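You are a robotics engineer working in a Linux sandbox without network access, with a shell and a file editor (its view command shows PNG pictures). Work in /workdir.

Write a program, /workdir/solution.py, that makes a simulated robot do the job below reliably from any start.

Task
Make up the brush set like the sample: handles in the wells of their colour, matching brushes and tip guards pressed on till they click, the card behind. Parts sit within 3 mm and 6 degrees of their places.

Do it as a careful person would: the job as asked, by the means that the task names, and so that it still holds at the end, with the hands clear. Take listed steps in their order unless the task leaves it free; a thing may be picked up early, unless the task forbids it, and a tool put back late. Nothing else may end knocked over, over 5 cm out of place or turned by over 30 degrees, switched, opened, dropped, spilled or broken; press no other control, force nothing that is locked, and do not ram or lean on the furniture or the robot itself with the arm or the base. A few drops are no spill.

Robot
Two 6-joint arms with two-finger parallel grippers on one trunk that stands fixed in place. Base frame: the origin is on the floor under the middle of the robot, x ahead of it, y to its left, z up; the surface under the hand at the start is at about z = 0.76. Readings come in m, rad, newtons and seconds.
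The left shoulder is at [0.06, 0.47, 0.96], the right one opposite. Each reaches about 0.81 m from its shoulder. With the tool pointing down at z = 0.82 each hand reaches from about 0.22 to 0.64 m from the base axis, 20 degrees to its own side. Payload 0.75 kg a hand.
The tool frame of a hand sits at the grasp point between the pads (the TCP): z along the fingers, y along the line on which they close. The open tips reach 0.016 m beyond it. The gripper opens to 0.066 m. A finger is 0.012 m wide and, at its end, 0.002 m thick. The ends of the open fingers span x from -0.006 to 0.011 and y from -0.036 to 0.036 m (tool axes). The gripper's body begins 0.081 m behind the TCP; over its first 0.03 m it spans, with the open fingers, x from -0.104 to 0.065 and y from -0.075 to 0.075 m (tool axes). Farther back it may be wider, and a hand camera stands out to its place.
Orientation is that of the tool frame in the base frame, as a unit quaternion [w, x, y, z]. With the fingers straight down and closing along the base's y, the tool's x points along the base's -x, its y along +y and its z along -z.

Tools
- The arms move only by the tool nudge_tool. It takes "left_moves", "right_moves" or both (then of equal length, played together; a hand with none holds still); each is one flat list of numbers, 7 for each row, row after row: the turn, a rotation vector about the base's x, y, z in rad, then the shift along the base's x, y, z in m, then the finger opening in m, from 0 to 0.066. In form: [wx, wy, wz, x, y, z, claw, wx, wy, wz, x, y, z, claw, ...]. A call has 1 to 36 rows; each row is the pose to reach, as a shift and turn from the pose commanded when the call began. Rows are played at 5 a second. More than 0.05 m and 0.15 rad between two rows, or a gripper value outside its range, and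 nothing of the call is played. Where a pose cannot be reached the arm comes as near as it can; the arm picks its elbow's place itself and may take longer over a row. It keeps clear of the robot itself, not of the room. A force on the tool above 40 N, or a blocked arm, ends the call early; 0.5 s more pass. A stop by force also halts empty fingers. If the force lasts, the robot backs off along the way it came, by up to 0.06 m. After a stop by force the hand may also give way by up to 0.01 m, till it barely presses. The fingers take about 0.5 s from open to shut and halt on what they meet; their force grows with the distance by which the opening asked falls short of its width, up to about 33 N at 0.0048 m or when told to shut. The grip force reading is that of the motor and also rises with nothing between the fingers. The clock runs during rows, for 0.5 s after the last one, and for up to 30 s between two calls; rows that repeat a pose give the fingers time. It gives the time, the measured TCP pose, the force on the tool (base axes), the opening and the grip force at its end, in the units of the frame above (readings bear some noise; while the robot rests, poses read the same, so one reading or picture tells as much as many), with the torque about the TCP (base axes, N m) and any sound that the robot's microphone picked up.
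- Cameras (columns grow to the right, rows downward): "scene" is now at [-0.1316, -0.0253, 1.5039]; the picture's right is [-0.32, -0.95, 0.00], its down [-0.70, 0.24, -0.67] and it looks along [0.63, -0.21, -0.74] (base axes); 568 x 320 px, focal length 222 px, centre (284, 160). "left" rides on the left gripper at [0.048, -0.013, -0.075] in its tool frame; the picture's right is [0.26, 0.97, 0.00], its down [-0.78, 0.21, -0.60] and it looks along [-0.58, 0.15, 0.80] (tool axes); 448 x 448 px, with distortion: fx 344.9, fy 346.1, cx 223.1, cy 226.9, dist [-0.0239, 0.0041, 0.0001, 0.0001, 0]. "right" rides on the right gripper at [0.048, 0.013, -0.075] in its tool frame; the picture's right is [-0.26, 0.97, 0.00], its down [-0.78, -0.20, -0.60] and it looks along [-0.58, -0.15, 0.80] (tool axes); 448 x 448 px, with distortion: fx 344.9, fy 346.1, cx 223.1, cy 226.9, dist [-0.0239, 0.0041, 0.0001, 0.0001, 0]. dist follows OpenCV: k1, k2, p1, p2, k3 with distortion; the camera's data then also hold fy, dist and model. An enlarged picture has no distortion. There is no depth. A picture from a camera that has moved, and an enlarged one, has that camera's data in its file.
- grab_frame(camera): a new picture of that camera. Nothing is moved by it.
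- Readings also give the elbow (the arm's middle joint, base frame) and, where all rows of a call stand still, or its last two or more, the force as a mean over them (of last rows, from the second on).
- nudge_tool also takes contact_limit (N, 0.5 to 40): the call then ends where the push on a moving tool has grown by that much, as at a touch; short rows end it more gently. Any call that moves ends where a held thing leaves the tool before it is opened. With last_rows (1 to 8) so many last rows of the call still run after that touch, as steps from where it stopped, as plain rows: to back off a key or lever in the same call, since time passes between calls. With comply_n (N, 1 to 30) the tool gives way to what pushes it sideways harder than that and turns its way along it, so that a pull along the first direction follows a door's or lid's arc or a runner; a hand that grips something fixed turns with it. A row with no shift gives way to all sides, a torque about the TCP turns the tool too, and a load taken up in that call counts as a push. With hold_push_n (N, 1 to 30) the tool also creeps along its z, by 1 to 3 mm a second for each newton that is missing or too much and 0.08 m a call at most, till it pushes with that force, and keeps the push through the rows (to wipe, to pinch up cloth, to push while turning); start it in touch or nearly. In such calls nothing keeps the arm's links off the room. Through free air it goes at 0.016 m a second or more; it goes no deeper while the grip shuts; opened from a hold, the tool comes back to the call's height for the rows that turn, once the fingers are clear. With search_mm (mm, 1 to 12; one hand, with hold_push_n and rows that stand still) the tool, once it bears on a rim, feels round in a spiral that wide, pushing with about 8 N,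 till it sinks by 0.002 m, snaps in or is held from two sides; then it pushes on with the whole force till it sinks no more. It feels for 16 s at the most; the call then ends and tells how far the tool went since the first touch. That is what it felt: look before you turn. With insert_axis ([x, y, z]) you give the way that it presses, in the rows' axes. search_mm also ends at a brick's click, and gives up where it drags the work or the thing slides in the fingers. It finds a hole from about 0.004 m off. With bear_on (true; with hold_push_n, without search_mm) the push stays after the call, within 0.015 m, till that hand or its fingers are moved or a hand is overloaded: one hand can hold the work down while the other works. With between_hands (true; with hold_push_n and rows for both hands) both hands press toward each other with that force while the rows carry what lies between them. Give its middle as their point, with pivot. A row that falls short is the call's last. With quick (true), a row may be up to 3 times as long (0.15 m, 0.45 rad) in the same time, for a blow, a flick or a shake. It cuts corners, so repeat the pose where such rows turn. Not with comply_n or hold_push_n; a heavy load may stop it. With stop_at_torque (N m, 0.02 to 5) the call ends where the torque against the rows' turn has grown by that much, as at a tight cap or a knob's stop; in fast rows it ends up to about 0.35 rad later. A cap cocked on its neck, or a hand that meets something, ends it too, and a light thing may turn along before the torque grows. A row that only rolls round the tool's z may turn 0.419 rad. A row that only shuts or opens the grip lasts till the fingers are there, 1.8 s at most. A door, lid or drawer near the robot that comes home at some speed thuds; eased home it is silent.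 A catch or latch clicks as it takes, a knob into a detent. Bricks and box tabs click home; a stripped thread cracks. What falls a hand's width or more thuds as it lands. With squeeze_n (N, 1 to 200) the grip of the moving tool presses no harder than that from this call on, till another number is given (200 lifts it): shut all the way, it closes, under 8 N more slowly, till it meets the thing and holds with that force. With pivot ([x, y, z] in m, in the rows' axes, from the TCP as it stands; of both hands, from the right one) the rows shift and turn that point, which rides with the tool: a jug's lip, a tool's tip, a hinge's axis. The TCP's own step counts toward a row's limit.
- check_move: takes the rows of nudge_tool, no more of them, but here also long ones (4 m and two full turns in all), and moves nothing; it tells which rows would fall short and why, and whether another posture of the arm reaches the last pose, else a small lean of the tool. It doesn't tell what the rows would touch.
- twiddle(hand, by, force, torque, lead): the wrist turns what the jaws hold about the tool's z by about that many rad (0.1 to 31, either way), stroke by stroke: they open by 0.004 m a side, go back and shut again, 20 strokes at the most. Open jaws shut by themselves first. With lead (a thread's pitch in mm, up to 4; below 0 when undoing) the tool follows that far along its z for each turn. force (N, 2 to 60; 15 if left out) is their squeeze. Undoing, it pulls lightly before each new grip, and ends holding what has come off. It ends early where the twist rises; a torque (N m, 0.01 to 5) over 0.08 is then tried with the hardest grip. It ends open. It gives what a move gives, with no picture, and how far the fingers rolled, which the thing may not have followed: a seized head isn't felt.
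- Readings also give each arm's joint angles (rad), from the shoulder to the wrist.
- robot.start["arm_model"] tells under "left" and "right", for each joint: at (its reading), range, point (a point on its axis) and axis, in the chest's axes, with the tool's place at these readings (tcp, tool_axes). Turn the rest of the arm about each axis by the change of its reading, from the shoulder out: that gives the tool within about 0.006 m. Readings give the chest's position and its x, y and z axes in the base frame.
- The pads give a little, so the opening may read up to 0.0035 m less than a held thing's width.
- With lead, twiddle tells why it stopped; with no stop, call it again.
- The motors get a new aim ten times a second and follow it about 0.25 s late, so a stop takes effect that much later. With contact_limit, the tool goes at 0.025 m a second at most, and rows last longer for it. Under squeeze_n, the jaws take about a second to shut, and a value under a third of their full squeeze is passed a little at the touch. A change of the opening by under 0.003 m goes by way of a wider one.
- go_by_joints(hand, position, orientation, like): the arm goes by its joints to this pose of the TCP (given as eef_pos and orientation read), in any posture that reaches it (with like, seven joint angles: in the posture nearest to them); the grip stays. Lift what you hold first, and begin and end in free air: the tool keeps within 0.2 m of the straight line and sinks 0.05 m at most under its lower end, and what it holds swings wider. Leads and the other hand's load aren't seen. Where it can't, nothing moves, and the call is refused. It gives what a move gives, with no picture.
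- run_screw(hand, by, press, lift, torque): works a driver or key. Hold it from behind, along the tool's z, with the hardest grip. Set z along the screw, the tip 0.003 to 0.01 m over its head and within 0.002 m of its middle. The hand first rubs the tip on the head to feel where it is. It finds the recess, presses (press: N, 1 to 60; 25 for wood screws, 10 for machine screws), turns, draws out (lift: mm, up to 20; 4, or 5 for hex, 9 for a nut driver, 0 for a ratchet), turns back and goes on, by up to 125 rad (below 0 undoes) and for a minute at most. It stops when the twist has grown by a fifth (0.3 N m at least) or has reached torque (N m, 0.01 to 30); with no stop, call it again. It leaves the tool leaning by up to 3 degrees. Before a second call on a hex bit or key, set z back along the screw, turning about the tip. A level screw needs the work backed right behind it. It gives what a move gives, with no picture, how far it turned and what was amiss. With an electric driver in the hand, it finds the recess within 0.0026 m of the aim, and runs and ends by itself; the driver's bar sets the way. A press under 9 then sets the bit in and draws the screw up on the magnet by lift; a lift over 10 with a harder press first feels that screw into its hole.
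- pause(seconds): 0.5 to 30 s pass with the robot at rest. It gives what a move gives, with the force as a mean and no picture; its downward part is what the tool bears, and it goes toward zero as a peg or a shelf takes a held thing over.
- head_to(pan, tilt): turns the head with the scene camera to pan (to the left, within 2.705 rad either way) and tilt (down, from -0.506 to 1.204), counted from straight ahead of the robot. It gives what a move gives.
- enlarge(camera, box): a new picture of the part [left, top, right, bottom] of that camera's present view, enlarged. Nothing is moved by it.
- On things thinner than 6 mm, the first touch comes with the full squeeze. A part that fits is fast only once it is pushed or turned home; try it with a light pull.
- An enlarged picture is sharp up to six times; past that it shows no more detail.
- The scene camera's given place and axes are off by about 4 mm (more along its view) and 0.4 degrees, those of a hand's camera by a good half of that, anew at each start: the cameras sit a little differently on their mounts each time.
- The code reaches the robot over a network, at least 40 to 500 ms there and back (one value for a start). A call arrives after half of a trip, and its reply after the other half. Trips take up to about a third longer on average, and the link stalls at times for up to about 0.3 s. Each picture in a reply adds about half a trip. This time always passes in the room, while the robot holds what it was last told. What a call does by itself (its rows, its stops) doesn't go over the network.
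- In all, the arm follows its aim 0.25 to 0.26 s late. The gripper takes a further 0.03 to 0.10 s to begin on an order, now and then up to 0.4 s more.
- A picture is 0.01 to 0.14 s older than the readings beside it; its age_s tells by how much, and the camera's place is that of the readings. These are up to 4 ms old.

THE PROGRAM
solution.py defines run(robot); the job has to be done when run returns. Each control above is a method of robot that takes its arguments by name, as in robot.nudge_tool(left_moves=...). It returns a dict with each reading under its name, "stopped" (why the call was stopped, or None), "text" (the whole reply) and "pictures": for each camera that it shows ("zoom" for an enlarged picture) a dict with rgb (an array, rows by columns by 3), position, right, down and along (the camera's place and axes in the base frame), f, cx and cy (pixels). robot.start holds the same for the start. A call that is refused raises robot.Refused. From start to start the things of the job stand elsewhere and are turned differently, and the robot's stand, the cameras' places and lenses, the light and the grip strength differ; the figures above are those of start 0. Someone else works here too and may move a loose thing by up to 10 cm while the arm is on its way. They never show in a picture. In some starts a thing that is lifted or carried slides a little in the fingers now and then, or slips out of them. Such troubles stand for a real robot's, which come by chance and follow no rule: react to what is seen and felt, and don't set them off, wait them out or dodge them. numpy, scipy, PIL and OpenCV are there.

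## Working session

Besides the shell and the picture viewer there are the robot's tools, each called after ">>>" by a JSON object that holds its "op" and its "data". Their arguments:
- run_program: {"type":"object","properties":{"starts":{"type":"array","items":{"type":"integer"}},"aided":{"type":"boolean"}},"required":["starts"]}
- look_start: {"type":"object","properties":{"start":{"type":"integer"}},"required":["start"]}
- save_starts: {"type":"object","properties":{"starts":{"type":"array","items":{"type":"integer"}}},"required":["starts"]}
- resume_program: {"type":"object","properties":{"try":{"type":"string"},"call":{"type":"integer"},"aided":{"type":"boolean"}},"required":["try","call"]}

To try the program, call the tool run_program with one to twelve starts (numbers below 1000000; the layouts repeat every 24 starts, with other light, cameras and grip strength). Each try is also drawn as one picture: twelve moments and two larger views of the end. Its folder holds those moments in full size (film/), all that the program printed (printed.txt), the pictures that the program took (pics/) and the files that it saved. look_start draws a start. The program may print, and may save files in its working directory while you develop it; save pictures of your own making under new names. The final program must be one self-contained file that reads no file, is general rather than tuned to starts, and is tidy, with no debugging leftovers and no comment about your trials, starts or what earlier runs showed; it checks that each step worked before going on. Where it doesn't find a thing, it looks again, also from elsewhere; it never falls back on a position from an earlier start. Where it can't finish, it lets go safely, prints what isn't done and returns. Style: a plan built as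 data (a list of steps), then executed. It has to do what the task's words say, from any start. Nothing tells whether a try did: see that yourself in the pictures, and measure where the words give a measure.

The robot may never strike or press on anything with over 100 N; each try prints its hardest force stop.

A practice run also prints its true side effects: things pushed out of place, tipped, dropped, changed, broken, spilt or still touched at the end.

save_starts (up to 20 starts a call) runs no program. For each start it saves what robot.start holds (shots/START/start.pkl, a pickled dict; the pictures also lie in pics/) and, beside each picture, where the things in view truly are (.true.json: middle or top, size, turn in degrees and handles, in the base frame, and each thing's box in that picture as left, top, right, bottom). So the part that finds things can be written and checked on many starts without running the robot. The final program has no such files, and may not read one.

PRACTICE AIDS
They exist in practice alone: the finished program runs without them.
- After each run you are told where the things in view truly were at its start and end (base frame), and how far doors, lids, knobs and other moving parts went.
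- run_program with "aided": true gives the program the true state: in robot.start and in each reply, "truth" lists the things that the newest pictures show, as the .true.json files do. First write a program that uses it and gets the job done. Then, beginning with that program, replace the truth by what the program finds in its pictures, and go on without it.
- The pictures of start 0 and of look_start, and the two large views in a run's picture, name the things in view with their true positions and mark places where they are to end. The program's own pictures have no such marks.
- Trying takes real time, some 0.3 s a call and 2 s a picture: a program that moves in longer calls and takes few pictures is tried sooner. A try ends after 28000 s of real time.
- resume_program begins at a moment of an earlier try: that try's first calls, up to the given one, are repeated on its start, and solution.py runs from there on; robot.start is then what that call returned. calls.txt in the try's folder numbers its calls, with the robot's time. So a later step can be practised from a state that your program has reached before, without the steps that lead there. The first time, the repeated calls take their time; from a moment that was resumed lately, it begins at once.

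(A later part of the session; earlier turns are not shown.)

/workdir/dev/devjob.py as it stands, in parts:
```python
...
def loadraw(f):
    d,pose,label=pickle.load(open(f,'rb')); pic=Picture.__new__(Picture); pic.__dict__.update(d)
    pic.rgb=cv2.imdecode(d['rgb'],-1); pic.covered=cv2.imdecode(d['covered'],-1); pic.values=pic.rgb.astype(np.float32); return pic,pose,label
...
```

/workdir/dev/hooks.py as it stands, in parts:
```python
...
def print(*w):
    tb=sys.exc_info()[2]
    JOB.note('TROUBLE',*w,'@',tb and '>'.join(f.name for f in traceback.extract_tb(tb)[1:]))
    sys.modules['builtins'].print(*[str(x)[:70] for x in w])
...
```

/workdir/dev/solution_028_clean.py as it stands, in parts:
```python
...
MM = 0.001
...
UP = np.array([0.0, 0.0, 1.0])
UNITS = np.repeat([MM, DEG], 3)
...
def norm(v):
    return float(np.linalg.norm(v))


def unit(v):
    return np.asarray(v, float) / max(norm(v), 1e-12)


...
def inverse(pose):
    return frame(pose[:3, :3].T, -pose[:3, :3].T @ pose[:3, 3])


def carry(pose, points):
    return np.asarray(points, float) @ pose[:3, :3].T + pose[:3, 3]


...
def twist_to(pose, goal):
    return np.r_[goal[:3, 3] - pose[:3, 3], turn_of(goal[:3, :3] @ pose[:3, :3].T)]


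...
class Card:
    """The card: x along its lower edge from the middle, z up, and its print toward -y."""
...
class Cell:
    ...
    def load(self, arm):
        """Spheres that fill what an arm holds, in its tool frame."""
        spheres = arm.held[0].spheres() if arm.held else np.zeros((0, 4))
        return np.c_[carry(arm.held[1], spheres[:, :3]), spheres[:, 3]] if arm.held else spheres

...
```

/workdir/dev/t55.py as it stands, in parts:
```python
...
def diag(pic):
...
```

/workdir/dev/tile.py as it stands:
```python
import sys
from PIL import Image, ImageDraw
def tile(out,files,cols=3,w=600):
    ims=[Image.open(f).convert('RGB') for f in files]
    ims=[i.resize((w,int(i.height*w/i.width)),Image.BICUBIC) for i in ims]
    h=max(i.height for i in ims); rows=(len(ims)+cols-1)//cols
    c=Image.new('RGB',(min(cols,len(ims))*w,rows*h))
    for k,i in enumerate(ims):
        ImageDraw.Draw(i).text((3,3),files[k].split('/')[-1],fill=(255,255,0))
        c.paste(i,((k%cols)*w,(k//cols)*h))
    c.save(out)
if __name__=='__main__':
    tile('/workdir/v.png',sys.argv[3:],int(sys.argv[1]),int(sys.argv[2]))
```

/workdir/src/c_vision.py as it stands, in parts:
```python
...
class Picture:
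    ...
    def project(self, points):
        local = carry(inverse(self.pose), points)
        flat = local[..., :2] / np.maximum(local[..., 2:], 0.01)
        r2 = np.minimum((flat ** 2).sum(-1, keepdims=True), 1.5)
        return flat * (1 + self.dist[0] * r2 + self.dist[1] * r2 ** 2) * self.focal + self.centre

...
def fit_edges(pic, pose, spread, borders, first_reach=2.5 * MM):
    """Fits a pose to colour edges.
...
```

```bash
cd /workdir; cp dev/solution_028_clean.py solution.py; L() { grep -v "found\|shows\|settle\|stand score\|spots\|CHECKP" $1 | cut -c1-210; }; echo 161; L runs/030_start161/log.txt | grep -B22 -A1 "fitted blue brush" ; echo 164;  L runs/030_start164/log.txt | grep -B6 -A4 "could not follow"; echo 165; L runs/030_start165/log.txt | grep -B22 -A14 "did not stay"
```

```text
161
 640.4 #324   up e [-0.8,-0.0,-0.0] w12.6 F [0.0,-0.8,-5.5] 
 640.4 #324 SHOVE [15.8,-15.8,0.0,0.0,0.0,0.0]
 640.4 #325 held blue brush [-1.9,1.4,0.1,-0.1,-0.9,-0.5] 0.0126 0.8854
 640.4 #325 stand off 14 0.5
 654.6 #328 held blue brush [1.6,-1.2,-0.5,0.1,3.0,0.3] 0.0126 0.8889
 654.6 #328 TROUBLE the blue handle is not where it was @ fit_next>fit_next>deliver>insert>bring>look_ahead>sight_mouth>sight
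 656.4 #329 SURVEY
 665.9 #335 set [-0.0,1.5,0.8,-0.2,-0.1,0.5] 0.7793
 665.9 #336 stand off 13 0.4709
 683.0 #339 held blue brush [0.4,-0.1,-0.0,0.0,0.3,0.2] 0.0126 0.9032
 683.0 #339 sight blue handle [0.4634,-0.2150,0.7671] [1.1,-0.5,-0.9,0.0,0.0,0.0] 0.8571
 685.0 #341 held blue brush [-0.5,0.5,-0.0,-0.1,0.4,0.1] 0.0126 0.95
 685.0 #341 sight blue handle [0.4631,-0.2150,0.7670] [-0.3,0.0,-0.1,0.0,-0.0,-0.0] 0.8108
 693.2 #345   over e [-0.5,0.2,0.3] w12.6 F [-3.1,-0.4,4.2] off [-0.6,0.2,4.3]
 694.7 #346   enter e [-0.3,-0.1,-0.8] w12.6 F [-2.4,-1.0,4.2] off [-0.4,-0.2,-6.3]
 696.1 #347   down e [-0.0,-0.1,0.7] w12.6 F [-3.2,-1.7,5.6] off [-0.0,-0.2,-13.3]
 697.2 #348   press 5 e [-0.6,-0.4,0.2] w12.6 F [-1.0,0.6,7.8] off [-0.7,-0.3,-13.8]
 698.3 #349   press 9 e [-0.6,-0.5,-0.0] w12.6 F [-2.3,-1.3,16.2] off [-0.6,-0.4,-14.0]
 699.4 #350   > nudge_tool None heard: snap
 699.4 #350   press 13 e [-0.4,-1.3,-0.3] w12.6 F [-2.4,-1.9,17.2] off [-0.5,-1.3,-14.3]
 701.0 #351   > nudge_tool None heard: pop
 705.0 #355 sight blue brush [0.4626,-0.2148,0.8341] [-0.6,0.3,0.4,-0.3,-0.2,-0.0] 1
 705.0 #355 fitted blue brush [-0.4,0.2,1.0,-0.5,-0.1,150.0]
 705.0 #355 SURVEY
164
 780.1 #424   > nudge_tool None heard: snap
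 780.1 #424   press 3 e [-1.2,0.8,0.9] w11.1 F [5.8,-13.9,3.6] off [-5.6,1.5,-7.1]
 785.2 #429 sight green guard [0.3751,-0.1527,0.9615] [1.1,0.5,-0.1,-0.0,-0.0,0.0] 0.9406
 785.2 #429 fitted green guard [-5.3,2.1,1.5,0.1,0.1,99.7]
 785.2 #429 SURVEY
 795.1 #430   > nudge_tool None right hand out of reach, approached as far as the arm can: row 24 (row 24: the arm would meet the robot's body; short by 0.009 m and 0.052 rad)
 795.1 #430 TROUBLE the right arm could not follow @ survey>survey>park>travel>follow>play
 797.9 #432 SURVEY
 814.3 #440 set [-0.3,0.1,0.3,-0.4,-0.2,-0.4] 0.7253
 814.3 #441 MOVE card [-25.0,7.4,0.0,0.0,0.0,4.3]
 814.3 #441 plan card 2.562 [-0.5,0.9,1.5,1.0,1.8,-2.5]
165
 571.4 #266   at e [-0.2,-0.4,-1.1] w30.5 F [-2.9,-0.9,3.5] 
 573.1 #267   shut e [0.1,-0.1,-1.2] w12.5 F [-0.2,-1.1,2.9] 
 575.3 #268   up e [0.3,-0.3,0.3] w12.5 F [3.3,1.8,-5.9] 
 575.3 #268 SHOVE [-9.1,-17.5,0.0,0.0,0.0,9.9]
 575.3 #269 held blue brush [-0.2,-0.2,-0.9,0.1,2.3,-0.1] 0.0125 0.9615
 575.3 #269 stand off 26 0.4605
 588.3 #272 held blue brush [0.2,0.2,0.1,0.0,0.3,-0.0] 0.0127 0.9242
 588.3 #272 sight blue handle [0.3945,-0.2571,0.7691] [-8.4,8.6,1.1,-0.1,-0.0,-0.0] 0.56
 591.3 #274 held blue brush [-0.8,-0.4,0.2,-0.2,-1.0,0.4] 0.0127 0.8769
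 596.3 #276   over e [0.4,0.2,-0.3] w12.7 F [1.2,0.0,3.0] off [0.3,0.3,3.7]
 598.2 #277   enter e [0.1,1.2,2.8] w12.7 F [-0.3,-0.9,6.4] off [0.3,1.6,-2.6]
 599.7 #278   enter e [0.7,1.4,5.6] w12.7 F [-1.3,-2.3,9.1] off [0.9,2.0,-2.8]
 601.4 #280 held blue brush [0.2,-0.0,0.4,0.1,0.3,-0.2] 0.0127 0.9709
 610.1 #284 watch [5.3,8.5] beside -10.18 surprise 10.19 [4.2,6.7]
 618.0 #287   over e [0.2,-0.6,0.2] w12.7 F [1.0,-0.6,2.6] off [4.2,6.0,4.2]
 620.0 #288   enter e [0.1,0.5,0.9] w12.7 F [1.3,0.1,2.1] off [4.1,7.2,-4.6]
 621.5 #289   enter e [-0.1,0.5,0.4] w12.7 F [1.4,-0.8,2.8] off [4.0,7.3,-8.1]
 623.0 #290   down e [-1.7,0.8,0.3] w12.7 F [2.0,0.2,3.3] off [2.5,7.7,-13.7]
 624.4 #291   > nudge_tool None heard: snap
 624.4 #291   press 5 e [-3.4,0.9,-2.6] w12.7 F [2.7,2.0,3.8] off [0.6,7.6,-16.6]
 630.5 #296 sight blue brush [0.3983,-0.2493,0.8324] [2.8,-0.3,-0.1,-0.1,0.2,0.0] 0.9468
 630.5 #296 fitted blue brush [3.9,7.6,-2.7,-0.4,-0.3,-149.6]
 630.5 #296 TROUBLE the blue brush did not stay in its place @ fit_next>fit_next>deliver>insert>leave_fitted
 634.2 #298 SURVEY
 649.7 #306 set [1.0,-1.6,-0.3,0.1,-0.1,-0.1] 0.7834
 649.7 #307 plan yellow guard right 0.3262 [1.1,0.9,1.1,0.1,0.6,-0.2] 0.016 False
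 649.7 #307 MOVE yellow guard [78.0,22.5,0.0,0.0,0.0,-6.6]
 649.7 #307 plan yellow guard left 5.691 [1.0,0.6,1.9,1.7,-0.8,-0.8] 0.016 False
 666.8 #309 TROUBLE the yellow guard is not where it was @ fit_next>fit_next>grasp>sight
 668.9 #310 SURVEY
 676.5 #316 set [0.5,0.0,-0.7,0.1,-0.2,0.0] 0.7622
 676.5 #317 plan red guard right 0.3788 [1.1,0.8,1.4,-0.0,0.7,0.0] 0.016 False
 693.7 #320 sight red guard [0.3275,0.0351,0.7720] [-7.3,1.4,3.0,-0.3,-0.2,-0.0] 0.94
 700.4 #324 sight red guard [0.3269,0.0359,0.7702] [-1.1,-0.0,-0.5,-0.4,0.2,-0.1] 0.9896
 702.5 #325   at e [-0.4,-1.4,1.3] w28.8 F [-3.2,-7.4,1.9] 
 704.2 #326   shut e [-0.1,-0.2,1.3] w11.5 F [-4.1,-8.0,1.2] 
 706.1 #327   up e [-1.7,-2.1,-3.0] w11.5 F [3.2,3.4,-4.1] 
```

```bash
cd /workdir; L() { grep -v "found\|shows\|settle\|stand score\|spots\|CHECKP" $1 | cut -c1-210; }; echo 167; L runs/030_start167/log.txt | sed -n '/MOVE card/,$p' | grep -v "   card (\|  back\|  at \|shut\|  up " | head -70
```

```text
167
 806.9 #439 MOVE card [1.7,-16.6,0.0,0.0,0.0,6.6]
 806.9 #439 plan card 2.879 [0.6,0.7,1.4,-0.7,1.5,2.3]
 818.4 #441 card [0.4961,-0.4028,0.7692] grasp [-77.2,-0.0,92.7] 45
 843.7 #450 SHOVE [2.3,-23.8,0.0,0.0,0.0,0.0]
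 851.2 #453 set [-3.2,0.0,0.1,-0.0,-0.4,0.1] 0.1102
 851.2 #453 TROUBLE the stand is not where it was @ fit_card>fit_card>slot_card>slot_card>fit_set
 853.8 #455 SURVEY
 867.1 #463 set [-0.3,0.0,0.7,-0.3,0.1,-1.7] 0.7595
 877.7 #466 set [-1.0,-2.8,-0.5,-0.1,0.3,-0.4] 0.6
 889.4 #469 set [-1.1,1.2,-0.3,0.0,-0.0,0.1] 0.7101
 889.4 #470 band [-0.0,0.0,-2.5,-0.0,-0.0,0.0]
 889.4 #470 card seen [-1.7,1.6,1.2,-0.3,0.5,0.9] off seat [-0.1,22.0,41.7,-0.2,0.7,0.5]
 915.1 #483 TROUBLE the card is not where it should be @ fit_card>fit_card>slot_card>slot_card>sight_held_card>sight_card
 918.2 #485 SURVEY
 935.1 #494 set [0.5,-1.1,1.1,-0.3,0.1,-0.1] 0.7468
 946.2 #497 set [-0.0,-4.0,-0.4,-0.1,0.4,-0.5] 0.6
 958.4 #500 set [0.1,-0.2,0.1,-0.0,0.0,-0.0] 0.7256
 958.4 #501 band [3.0,-0.0,0.0,-0.0,-2.0,-0.0]
 958.4 #501 TROUBLE the card is not where it should be @ fit_card>fit_card>slot_card>slot_card>sight_held_card>sight_card
1051.3 #546 SURVEY
1062.5 #553 set [0.3,-0.8,1.1,-0.2,0.1,-0.1] 0.7519
1062.5 #554 plan card 2.905 [0.6,0.8,1.3,-0.6,1.6,2.3]
1073.0 #556 card [0.4957,-0.4081,0.7704] grasp [-77.2,0.0,92.7] 45
1104.8 #567 set [-0.3,-5.2,-0.1,0.5,0.1,-1.1] 0.5579
1119.4 #570 set [0.4,-0.4,0.2,-0.1,-0.1,-0.0] 0.6868
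1119.4 #571 band [-5.0,0.0,-5.0,0.0,0.0,0.0]
1119.4 #571 card seen [0.9,0.8,2.2,-0.3,0.7,1.3] off seat [-5.1,20.1,39.3,-0.2,1.0,1.2]
1143.3 #583 TROUBLE the card is not where it should be @ fit_card>fit_card>slot_card>slot_card>sight_held_card>sight_card
1146.5 #585 SURVEY
1167.6 #594 set [-0.0,-0.5,0.8,-0.2,0.2,-0.1] 0.7544
1179.0 #597 set [-0.3,-3.2,-0.6,0.0,0.5,-0.4] 0.5868
1191.1 #600 set [-0.5,0.5,-0.2,0.1,0.1,0.0] 0.7003
1191.1 #601 band [5.5,-0.0,0.1,-0.0,-2.0,0.0]
1191.1 #601 TROUBLE the card is not where it should be @ fit_card>fit_card>slot_card>slot_card>sight_held_card>sight_card
1195.0 #603 SURVEY
1213.1 #612 set [0.4,-1.0,1.0,-0.3,0.1,-0.1] 0.7544
1224.2 #615 set [0.0,-3.1,-0.3,-0.2,0.5,-0.1] 0.5711
1236.1 #618 set [0.2,0.2,-0.0,-0.0,0.0,0.0] 0.6997
1236.1 #619 band [5.5,-0.0,0.1,-0.0,-2.0,0.0]
1236.1 #619 card seen [-2.7,1.4,0.5,-0.2,1.8,0.5] off seat [3.2,19.7,43.4,-0.2,-0.1,0.3]
1263.5 #633 card seen [0.2,0.1,-0.1,-0.1,-0.2,0.0] off seat [0.4,-1.7,1.9,-0.3,-0.4,-0.2]
1268.7 #638 card corners [-0.8,-0.2]
1268.7 #638 SURVEY
```

```bash
cd /workdir; cat runs/0*/log.txt | grep -o "heard: [a-z ,]*" | sort | uniq -c; for f in $(grep -l "heard: .*pop" runs/0*/log.txt); do echo == $f; grep -v "found\|shows\|settle\|stand score\|spots\|CHECKP" $f | grep -B5 -A4 "heard: .*pop" | cut -c1-170; done | head -120
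```

```text
      2 heard: pop
    638 heard: snap
     14 heard: snap 
     14 heard: thud
      3 heard: thud 
      1 heard: thud, thud
== runs/023_start81/log.txt
1465.1 #871   over e [-0.3,-0.2,-0.9] w12.5 F [-4.4,-0.9,2.0] off [-0.3,-0.3,3.1]
1466.4 #872   enter e [0.1,0.1,-0.6] w12.5 F [-4.0,-1.4,2.7] off [0.0,-0.1,-6.2]
1467.6 #873   down e [0.4,0.4,1.4] w12.5 F [-3.4,-1.3,3.0] off [0.4,0.5,-12.6]
1468.5 #874   > nudge_tool None heard: snap
1468.5 #874   press 5 e [0.2,-1.3,0.2] w12.5 F [-3.7,-0.2,11.4] off [0.3,-1.5,-13.9]
1469.5 #875   > nudge_tool None heard: pop
1473.1 #879 sight yellow brush [0.3973,-0.1892,0.8351] [-1.0,-1.3,0.5,0.0,-0.3,-0.0] 1
1473.1 #879 fitted yellow brush [0.2,-0.4,1.8,0.6,-0.6,-80.2]
1473.1 #879 SURVEY
1483.3 #885 set [-0.1,-0.1,0.0,-0.2,-0.2,-0.1] 0.7808
== runs/030_start161/log.txt
 696.1 #347   down e [-0.0,-0.1,0.7] w12.6 F [-3.2,-1.7,5.6] off [-0.0,-0.2,-13.3]
 697.2 #348   press 5 e [-0.6,-0.4,0.2] w12.6 F [-1.0,0.6,7.8] off [-0.7,-0.3,-13.8]
 698.3 #349   press 9 e [-0.6,-0.5,-0.0] w12.6 F [-2.3,-1.3,16.2] off [-0.6,-0.4,-14.0]
 699.4 #350   > nudge_tool None heard: snap
 699.4 #350   press 13 e [-0.4,-1.3,-0.3] w12.6 F [-2.4,-1.9,17.2] off [-0.5,-1.3,-14.3]
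 701.0 #351   > nudge_tool None heard: pop
 705.0 #355 sight blue brush [0.4626,-0.2148,0.8341] [-0.6,0.3,0.4,-0.3,-0.2,-0.0] 1
 705.0 #355 fitted blue brush [-0.4,0.2,1.0,-0.5,-0.1,150.0]
 705.0 #355 SURVEY
 713.2 #360 set [-0.6,0.2,0.7,-0.2,-0.2,0.0] 0.7932
```

```bash
cd /workdir; F=runs/030_start167/fits; python3 dev/tile.py 3 620 $F/*_470.jpg $F/*_483.jpg $F/*_501.jpg $F/*_583.jpg $F/*_601.jpg $F/*_619.jpg $F/*_633.jpg $F/*_638.jpg $F/*_615.jpg; grep -c "card is not where it should" runs/02[1-9]*/printed.txt | grep -v ":0"
```

```text
runs/021_start37/printed.txt:1
runs/024_start111/printed.txt:1
runs/026_start119/printed.txt:1
```

View /workdir/v.png

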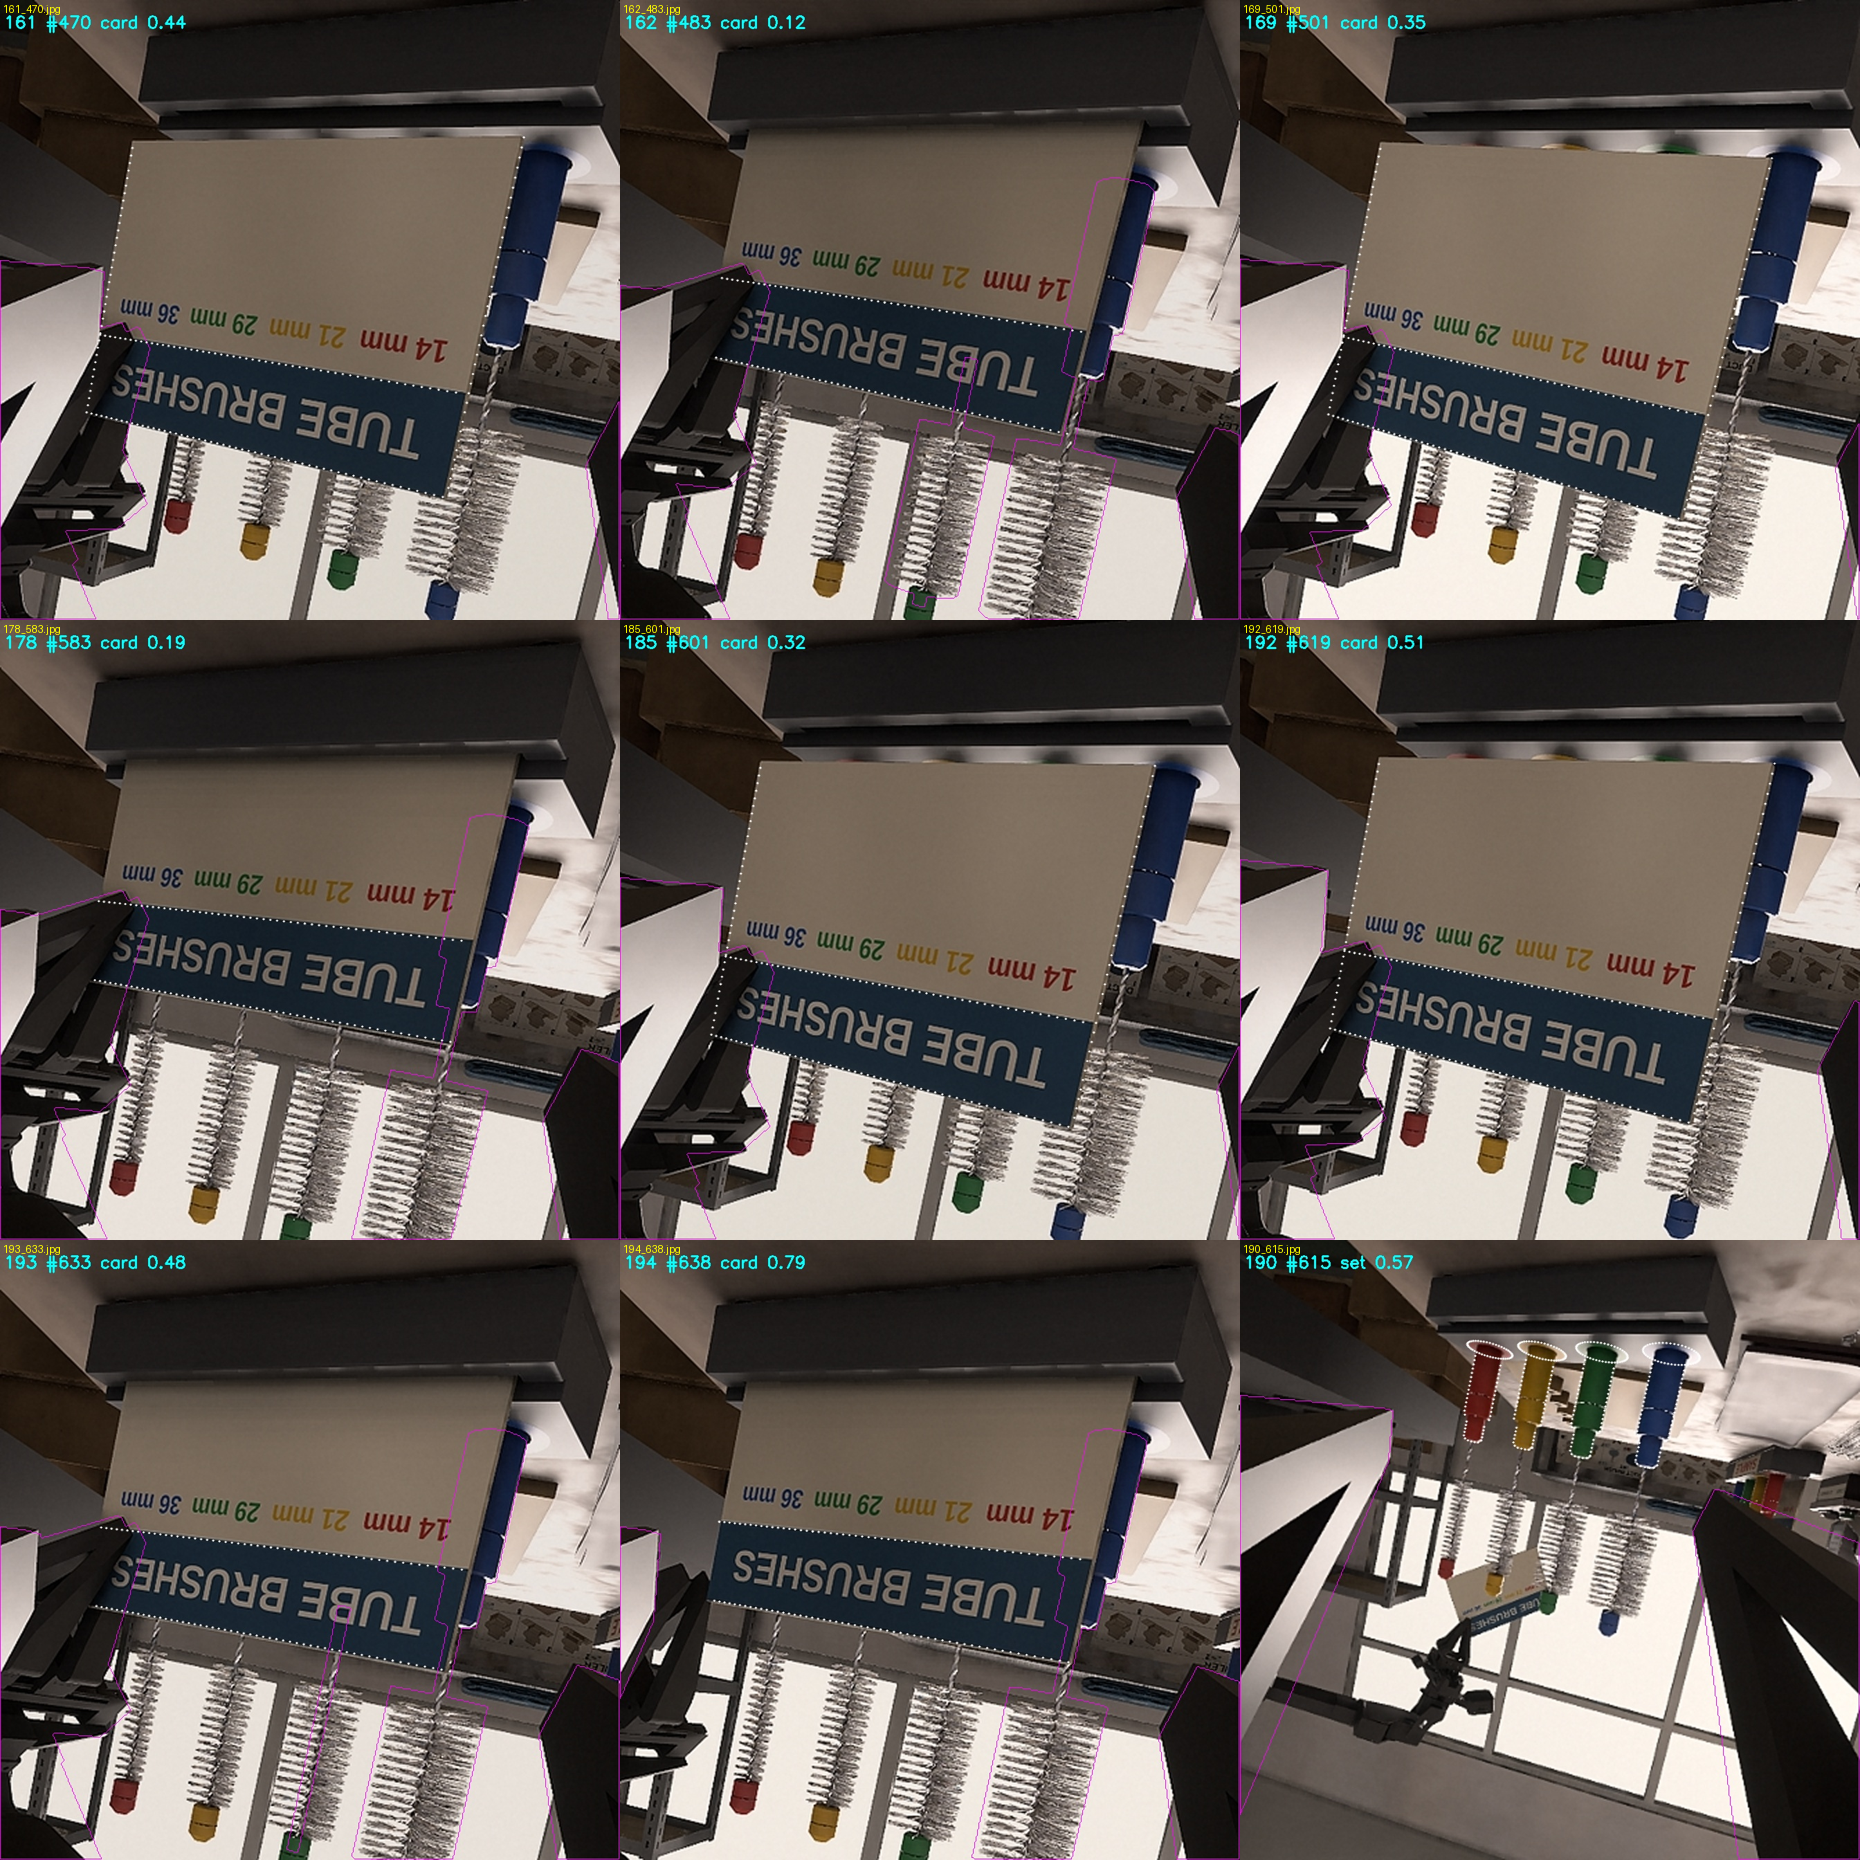

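```bash
cd /workdir/dev; sed -n '/^def snap_to_edges/,/^# ---/p' ../src/c_vision.py | head -40; cat > t62.py <<'E'
from devjob import *
def nb(self, sides):
    def borders(pic, pose):
        corners = self.corners(self.sunk)
        order = cv2.convexHull(pic.project(carry(pose, corners)).astype(np.float32), returnPoints=False)[:, 0]
        lines = [(a, b) for a, b in zip(corners[order], corners[np.roll(order, -1)]) if sides and a[2] != b[2]]
        face = np.copysign(self.HIGH[1], carry(inverse(pose), pic.pose[:3, 3])[1])
        lines += [np.array([(x, face, z) for x in (self.LOW[0], self.HIGH[0])]) for z in (self.BAND, self.HIGH[2])]
        paths = [np.linspace(a, b, int(norm(b - a) / 0.003)) for a, b in lines]
        return [(None, np.vstack([p[:-1] for p in paths]), np.vstack([p[1:] for p in paths]))]
    return borders
card=Card(); rows=[]
for d in sorted(glob.glob('/workdir/runs/02[4-9]_*')+glob.glob('/workdir/runs/030*')):
    fs=sorted(glob.glob(d+'/raw/*.pkl'))[-25:]; k=0
    for f in fs:
        lab=pickle.load(open(f,'rb'))[2]
        if not lab.startswith('card'): continue
        pic,pose,_=loadraw(f)
        high=pose[2,3]>.78; standing=pose[1,3]<-.3
        sides=high or standing
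        card.sunk=.014
        sp=np.diag((np.array([6,6,4,.7,.7,2] if standing else [2,2,2.5,.5,1,1] if sides else [.3,.3,2,.5,.5,.3])*UNITS)**2)
        out=[]
        for b in (card.borders(sides),nb(card,sides)):
            p,_,s=fit_edges(pic,pose,sp,b,1.5*MM); out.append((s,p))
        el=np.degrees(np.arcsin(unit(pic.pose[:3,3]-carry(pose,UP*.115))[2]))
        rows.append((standing,sides,float(lab.split()[1]),out[0][0],out[1][0],el,*(twist_to(out[0][1],out[1][1])/UNITS)[:3]))
R=np.array(rows,float); np.save('/tmp/R.npy',R)
for st,sd in((1,1),(0,1),(0,0)):
    r=R[(R[:,0]==st)&(R[:,1]==sd)]; print(st,sd,len(r))
    for i,n in((2,'orig'),(3,'old'),(4,'new')): print('  ',n,np.percentile(r[:,i],[0,3,10,25,50,90]).round(2))
    print('   d',np.percentile(r[:,6:9],[3,50,97],axis=0).round(1).tolist())
E
python3 t62.py
```

```text
def snap_to_edges(pic, poses, spread, borders):
    """Of some poses, each free to shift across the picture, the one whose borders lie on edges best."""
    blurred, best = cv2.GaussianBlur(pic.values, (0, 0), 1.0), (-np.inf, poses[0])
    slopes = np.stack([cv2.Sobel(blurred, cv2.CV_32F, *order) / 8 for order in ((1, 0), (0, 1))], -1)
    for rank, pose in enumerate(poses):
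        (_, here, there), = borders(pic, pose)
        pixels = pic.project(carry(pose, here))
        normals = (pic.project(carry(pose, there)) - pixels)[:, ::-1] * [1, -1]
        shown = pic.shows(pixels, 4)
        if shown.sum() > 20:
            pixels, normals = pixels[shown], normals[shown] / np.linalg.norm(normals[shown], axis=1)[:, None]
            shifts, costs, twists = likely_shifts(pic, pose, spread, carry(pose, here.mean(0)), 35)
            shifts, costs = shifts.reshape(-1, 2), costs.ravel()
            across = np.linalg.norm((pic.at(slopes, pixels + shifts[:, None]) * normals[:, None]).sum(-1), axis=-1)
            match = np.minimum(across / 8, 1).mean(1) - 0.01 * costs - 0.002 * rank
            if match.max() > best[0]:
                best = match.max(), twisted(pose, twists @ shifts[match.argmax()])
    return best[1]


def spread_of(shift, turns):
    return np.diag(np.r_[np.ones(3) * shift, np.ones(3) * turns] ** 2)


1 1 35
   orig [0.64 0.76 0.89 0.96 0.99 0.99]
   old [0.66 0.76 0.91 0.97 0.99 0.99]
   new [0.59 0.82 0.84 0.92 0.98 0.99]
   d [[-4.2, -3.5, -0.0], [-0.0, -0.0, 0.0], [0.0, 0.0, 1.9]]
0 1 37
   orig [0.17 0.33 0.61 0.74 0.84 0.99]
   old [0.46 0.72 0.83 0.86 0.9  0.97]
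   new [0.66 0.74 0.78 0.84 0.87 0.97]
   d [[-2.4, -0.1, -0.2], [-0.0, 0.0, 0.0], [1.0, 4.7, 1.4]]
0 0 67
   orig [0.19 0.58 0.85 0.98 1.   1.  ]
   old [0.23 0.65 0.89 0.99 1.   1.  ]
   new [0.49 0.49 0.53 0.61 0.94 1.  ]
   d [[-0.2, -0.2, -0.4], [-0.0, 0.0, 0.2], [0.1, 0.1, 0.4]]
```

```bash
cd /workdir && wc -l src/*.py && cat src/b_arm.py
```

```text
    98 src/a_geometry.py
   267 src/b_arm.py
   230 src/c_vision.py
   124 src/d_stand.py
   127 src/e_parts.py
   157 src/f_room.py
   302 src/g_cell.py
   185 src/h_find.py
   239 src/i_survey.py
   438 src/j_job.py
   242 src/k_card.py
    74 src/l_plan.py
  2483 total
# ---------------------------------------------------------------- the arms

JOINTS = [0, 1, 3, 4, 5, 6]          # of the seven readings, the third is no joint
UPPER_ARM, ELBOW_BEND, FOREARM, HAND = 0.3059, 0.1974, 0.3, 0.1997
DEAD_BAND = np.array([5, 12, 6, 5, 7, 5]) * 1e-3     # rad that friction holds each joint
LAG = np.array([3.5, 12, 5.5, 4, 4.5, 3]) * 1e-3      # rad that it stops short of its aim
STIFFNESS = np.array([100, 265, 227, 20, 110, 10])    # N m for each rad that a joint is off its aim
STRAIGHT = 0.035          # with the wrist bent by less, a pose does not tell how the forearm is rolled
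FULL_OPEN = 0.066


class Arm:
    """Kinematics and driver of one arm. Poses are true ones: readings plus joint offsets."""

    def __init__(self, link, side):
        model = link.start["arm_model"][side]
        self.link, self.side = link, side
        self.sign = 1 if side == "right" else -1
        self.shoulder = np.add(model["point"][1], link.reply["chest position"])
        self.limits = np.array(model["range"])[JOINTS]
        self.offsets = np.zeros(6)
        self.mount_error = np.zeros(6)
        self.given_mount = inverse(self.read_pose) @ given_pose(link.start["pictures"][side])
        self.opening = min(self.width, FULL_OPEN)
        self.held = None          # a part and its pose in the tool frame
        self.taken_at = None      # that part's pose and the arm's posture when it was taken
        self.rest()
        self.commanded, self.synced = self.read_pose, False

    def reading(self, name):
        return self.link.reply[f"{self.side}_{name}"]

    @property
    def read_joints(self):
        return np.array(self.reading("joint angles"))[JOINTS]

    @property
    def read_pose(self):
        rotation = Rotation.from_quat(np.roll(self.reading("orientation"), -1))
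        return frame(rotation.as_matrix(), self.reading("eef_pos"))

    @property
    def width(self):
        return self.reading("grip_width")

    @property
    def grips(self):
        """Whether the fingers are shut on something."""
        return self.opening == 0 and self.width > 0.8 * MM

    @property
    def joints(self):
        return self.read_joints + self.offsets

    @property
    def pose(self):
        return self.correction(self.read_joints, self.offsets) @ self.read_pose

    @property
    def mount(self):
        return self.given_mount @ twisted(np.eye(4), self.mount_error)

    def correction(self, read_joints, offsets):
        return self.forward(read_joints + offsets) @ inverse(self.forward(read_joints))

    def chain(self, q):
        """Elbow, wrist and tool pose for joint angles, or for an array of them."""
        q = np.asarray(q, float)
        swing = about(2, self.sign * q[..., 0])
        elbow = self.shoulder + (swing @ about(1, q[..., 1] + ELBOW_BEND))[..., 2] * UPPER_ARM
        fore = swing @ about(1, q[..., 1] + q[..., 2])
        wrist = elbow + fore[..., 2] * FOREARM
        tool = np.zeros(q.shape[:-1] + (4, 4))
        tool[..., :3, :3] = (fore @ about(2, self.sign * q[..., 3]) @ about(1, q[..., 4])
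                             @ about(2, self.sign * q[..., 5]))
        tool[..., :3, 3] = wrist + tool[..., :3, 2] * HAND
        tool[..., 3, 3] = 1
        return elbow, wrist, tool

    def forward(self, q):
        return self.chain(q)[2]

    def postures(self, pose):
        """The joint angles, within their limits, that give a tool pose."""
        reach = pose[:3, 3] - pose[:3, 2] * HAND - self.shoulder
        span = norm(reach)
        if not 0.05 < span < UPPER_ARM + FOREARM - 2 * MM:
            return []
        swing = np.arctan2(reach[1], reach[0])
        at_shoulder = np.arccos((UPPER_ARM ** 2 + span ** 2 - FOREARM ** 2) / (2 * UPPER_ARM * span))
        at_elbow = np.arccos((UPPER_ARM ** 2 + FOREARM ** 2 - span ** 2) / (2 * UPPER_ARM * FOREARM))
        upper = np.arccos(reach[2] / span) - at_shoulder
        fore = upper + np.pi - at_elbow
        m = (about(2, swing) @ about(1, fore)).T @ pose[:3, :3]
        out = []
        for s in (1, -1):
            q = np.array([self.sign * swing, upper - ELBOW_BEND, fore - upper + ELBOW_BEND,
                          self.sign * np.arctan2(s * m[1, 2], s * m[0, 2]),
                          s * np.arccos(np.clip(m[2, 2], -1, 1)),
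                          self.sign * np.arctan2(s * m[2, 1], -s * m[2, 0])])
            if self.allows(q):
                out.append(q)
        return out

    def allows(self, q):
        read = q - self.offsets
        return np.all((read > self.limits[:, 0] + 0.06) & (read < self.limits[:, 1] - 0.06))

    def posture_near(self, pose, near):
        found = self.postures(pose)
        return min(found, key=lambda q: norm(q - near)) if found else None

    def line(self, q, goal):
        """Postures along the straight way from posture q to a tool pose, or None."""
        start = self.forward(q)
        twist = twist_to(start, goal)
        count = int(max(norm(twist[:3]) / 0.01, norm(twist[3:]) / 0.08)) + 1
        out = []
        for i in range(1, count + 1):
            following = self.posture_near(twisted(start, twist * i / count), q)
            if following is None or np.abs(following - q).max() > 0.4:
                return None
            out.append(following)
            q = following
        return out

    def jacobian(self, q):
        poses = self.forward(q + np.vstack([np.zeros(6), np.eye(6) * 1e-5]))
        return np.array([twist_to(poses[0], pose) for pose in poses[1:]]).T / 1e-5

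    def aim_for(self, q):
        """The pose to command so that the arm, for all its sag and friction, rests in posture q."""
        elbow, wrist, _ = self.chain(q)
        sag = np.zeros(6)
        sag[1] = 0.043 * norm((wrist - self.shoulder)[:2])
        sag[2] = 0.022 * norm((wrist - elbow)[:2])
        aim = q - self.offsets - sag + LAG * self.sense + self.trim + self.push
        aim[4] = np.copysign(max(abs(aim[4]), STRAIGHT), aim[4])
        return self.forward(aim)

    def play(self, postures, pushes=None, **options):
        """Plays postures as rows, with further rows between them where steps are too long."""
        aims = [self.commanded]
        for i, q in enumerate(postures):
            self.sense = np.clip(self.sense + 4 * (q - self.target) / DEAD_BAND, -1, 1)
            self.target, self.push = q, self.push if pushes is None else pushes[i]
            twist = twist_to(aims[-1], self.aim_for(q))
            count = int(max(norm(twist[:3]) / 0.048, norm(twist[3:]) / 0.145)) + 1
            aims += [twisted(aims[-1], twist * k / count) for k in range(1, count + 1)]
        for first in range(1, len(aims), 36):
            rows = []
            for aim in aims[first:first + 36]:
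                twist = twist_to(self.commanded, aim)
                rows += [*twist[3:], *twist[:3], self.opening]
            reply = self.link.call("nudge_tool", **{f"{self.side}_moves": [float(x) for x in rows]},
                                   **options)
            self.commanded = aim
            if reply["stopped"]:
                self.lose_aim()
                raise Stopped(f"the {self.side} arm was stopped: {reply['stopped']}")
            if "out of reach" in reply["text"] and norm(twist_to(self.read_pose, aim) / UNITS) > 20:
                self.lose_aim()
                raise Stopped(f"the {self.side} arm could not follow")
        if np.abs(self.joints - self.target).max() > 0.5:
            self.lose_aim()
            raise Stopped(f"the {self.side} arm has taken another posture")

    def rest(self):
        """Takes the posture that the arm is in for the one that it should be in."""
        self.target, (self.trim, self.sense, self.push) = self.joints, np.zeros((3, 6))

    def lose_aim(self):
        """After a move that ended early, guesses the commanded pose from where the arm is."""
        self.rest()
        self.commanded, self.synced = self.aim_for(self.target), False

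    def follow(self, way, speed, **options):
        """Moves through a list of postures, easing in and out; speed 1 is the fastest."""
        way = np.vstack([self.target, way])
        way = np.vstack([np.linspace(a, b, int(np.abs(b - a).max() / 0.04) + 1, endpoint=False)
                         for a, b in zip(way, way[1:])] + [way[-1]])
        poses = self.forward(way)
        steps = np.abs([twist_to(a, b) for a, b in zip(poses, poses[1:])])
        effort = np.max([np.linalg.norm(steps[:, :3], axis=1) / 0.04,
                         np.linalg.norm(steps[:, 3:], axis=1) / 0.12,
                         np.abs(np.diff(way, axis=0)).max(1) / 0.13], 0) / speed
        effort *= 1 + (np.abs(way[1:, 4] - self.offsets[4]) < 4 * STRAIGHT)
        done = np.r_[0, np.cumsum(effort + 1e-9)]
        count = int(done[-1]) + 2
        pace = np.minimum(1, np.minimum(np.arange(1, count + 1), np.arange(count, 0, -1)) / 2)
        marks = np.cumsum(pace) / pace.sum() * done[-1]
        self.play(np.array([np.interp(marks, done, joint) for joint in way.T]).T, **options)

    def glide(self, pose, speed, **options):
        way = self.line(self.target, pose)
        if way is None:
            raise Setback(f"the {self.side} arm cannot go straight there")
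        self.follow(way, speed, **options)

    def settle(self, pose, back=UP, tolerance=0.6 * MM, tries=5):
        """Comes to a pose from one side, with a better aim each time, till it rests there.

        Every joint arrives the way that it turns when the tool goes on from there, so that
        friction holds it back by the same amount each time and in the move that follows.
        """
        q = self.posture_near(pose, self.target)
        if q is None:
            raise Setback(f"out of the {self.side} arm's reach")
        jacobian = self.jacobian(q)
        lead = np.linalg.solve(jacobian, np.r_[back * 0.007, 0, 0, 0])
        lead = np.where(lead < 0, -1, 1) * np.maximum(np.abs(lead), 1.4 * DEAD_BAND)
        if norm(self.forward(self.target)[:3, 3] - pose[:3, 3]) > 0.025:
            self.glide(self.forward(q + lead), 0.6)
        for attempt in range(tries):
            self.play([q + lead * share for share in (1, 1, 0.6, 0.25, 0, 0)])
            miss = twist_to(self.pose, pose)
            self.link.trace("settle", self.side, attempt, -miss[:3] / MM, (self.joints - q) * 1e3, self.trim * 1e3, np.sign(lead))
            if norm(miss[:3]) > 0.015:
                raise Stopped(f"something holds the {self.side} arm up")
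            if norm(miss[:3] - 0.7 * back * (miss[:3] @ back)) < tolerance:
                break
            self.trim = self.trim + np.linalg.solve(jacobian, miss) * max(0.3, 0.6 / (attempt + 1))

    def press(self, force, point):
        """Presses straight down at a point with so many newtons, by aiming beyond the posture."""
        load = np.array([0, 0, -force])
        lever = point - self.forward(self.target)[:3, 3]
        push = self.jacobian(self.target).T @ np.r_[load, np.cross(lever, load)] / STIFFNESS
        steps = int(abs(push[1] - self.push[1]) / 0.009) + 1
        pushes = [*np.linspace(self.push, push, steps + 1)[1:], push]
        self.play([self.target] * len(pushes), pushes)

    def grip(self, opening, **options):
        self.opening = float(np.clip(opening, 0, FULL_OPEN))
        self.play([self.target] * 3, **options)

    def jump(self, q):
        """Goes to a posture by the joints; this also makes the commanded pose known."""
        self.rest()
        aim = self.aim_for(q)
        self.link.call("go_by_joints", hand=self.side, position=aim[:3, 3].tolist(),
                       orientation=np.roll(Rotation.from_matrix(aim[:3, :3]).as_quat(), 1).tolist(),
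                       like=np.insert(q - self.offsets, 2, 0.0).tolist())
        self.commanded, self.target, self.synced = aim, q, True


class Link:
    """The robot, with its newest readings."""

    def __init__(self, robot):
        self.robot, self.start, self.reply = robot, robot.start, robot.start
        self.clicks = 0

    def trace(self, *what):
        pass

    def call(self, name, **arguments):
        try:
            reply = getattr(self.robot, name)(**arguments)
        except self.robot.Refused as refusal:
            raise Setback(f"{name} was refused: {refusal}") from None
        if "left_eef_pos" in reply:
            self.reply = reply
        self.clicks += any(f"heard: {sound}" in reply["text"] for sound in ("snap", "click"))
        return reply
```

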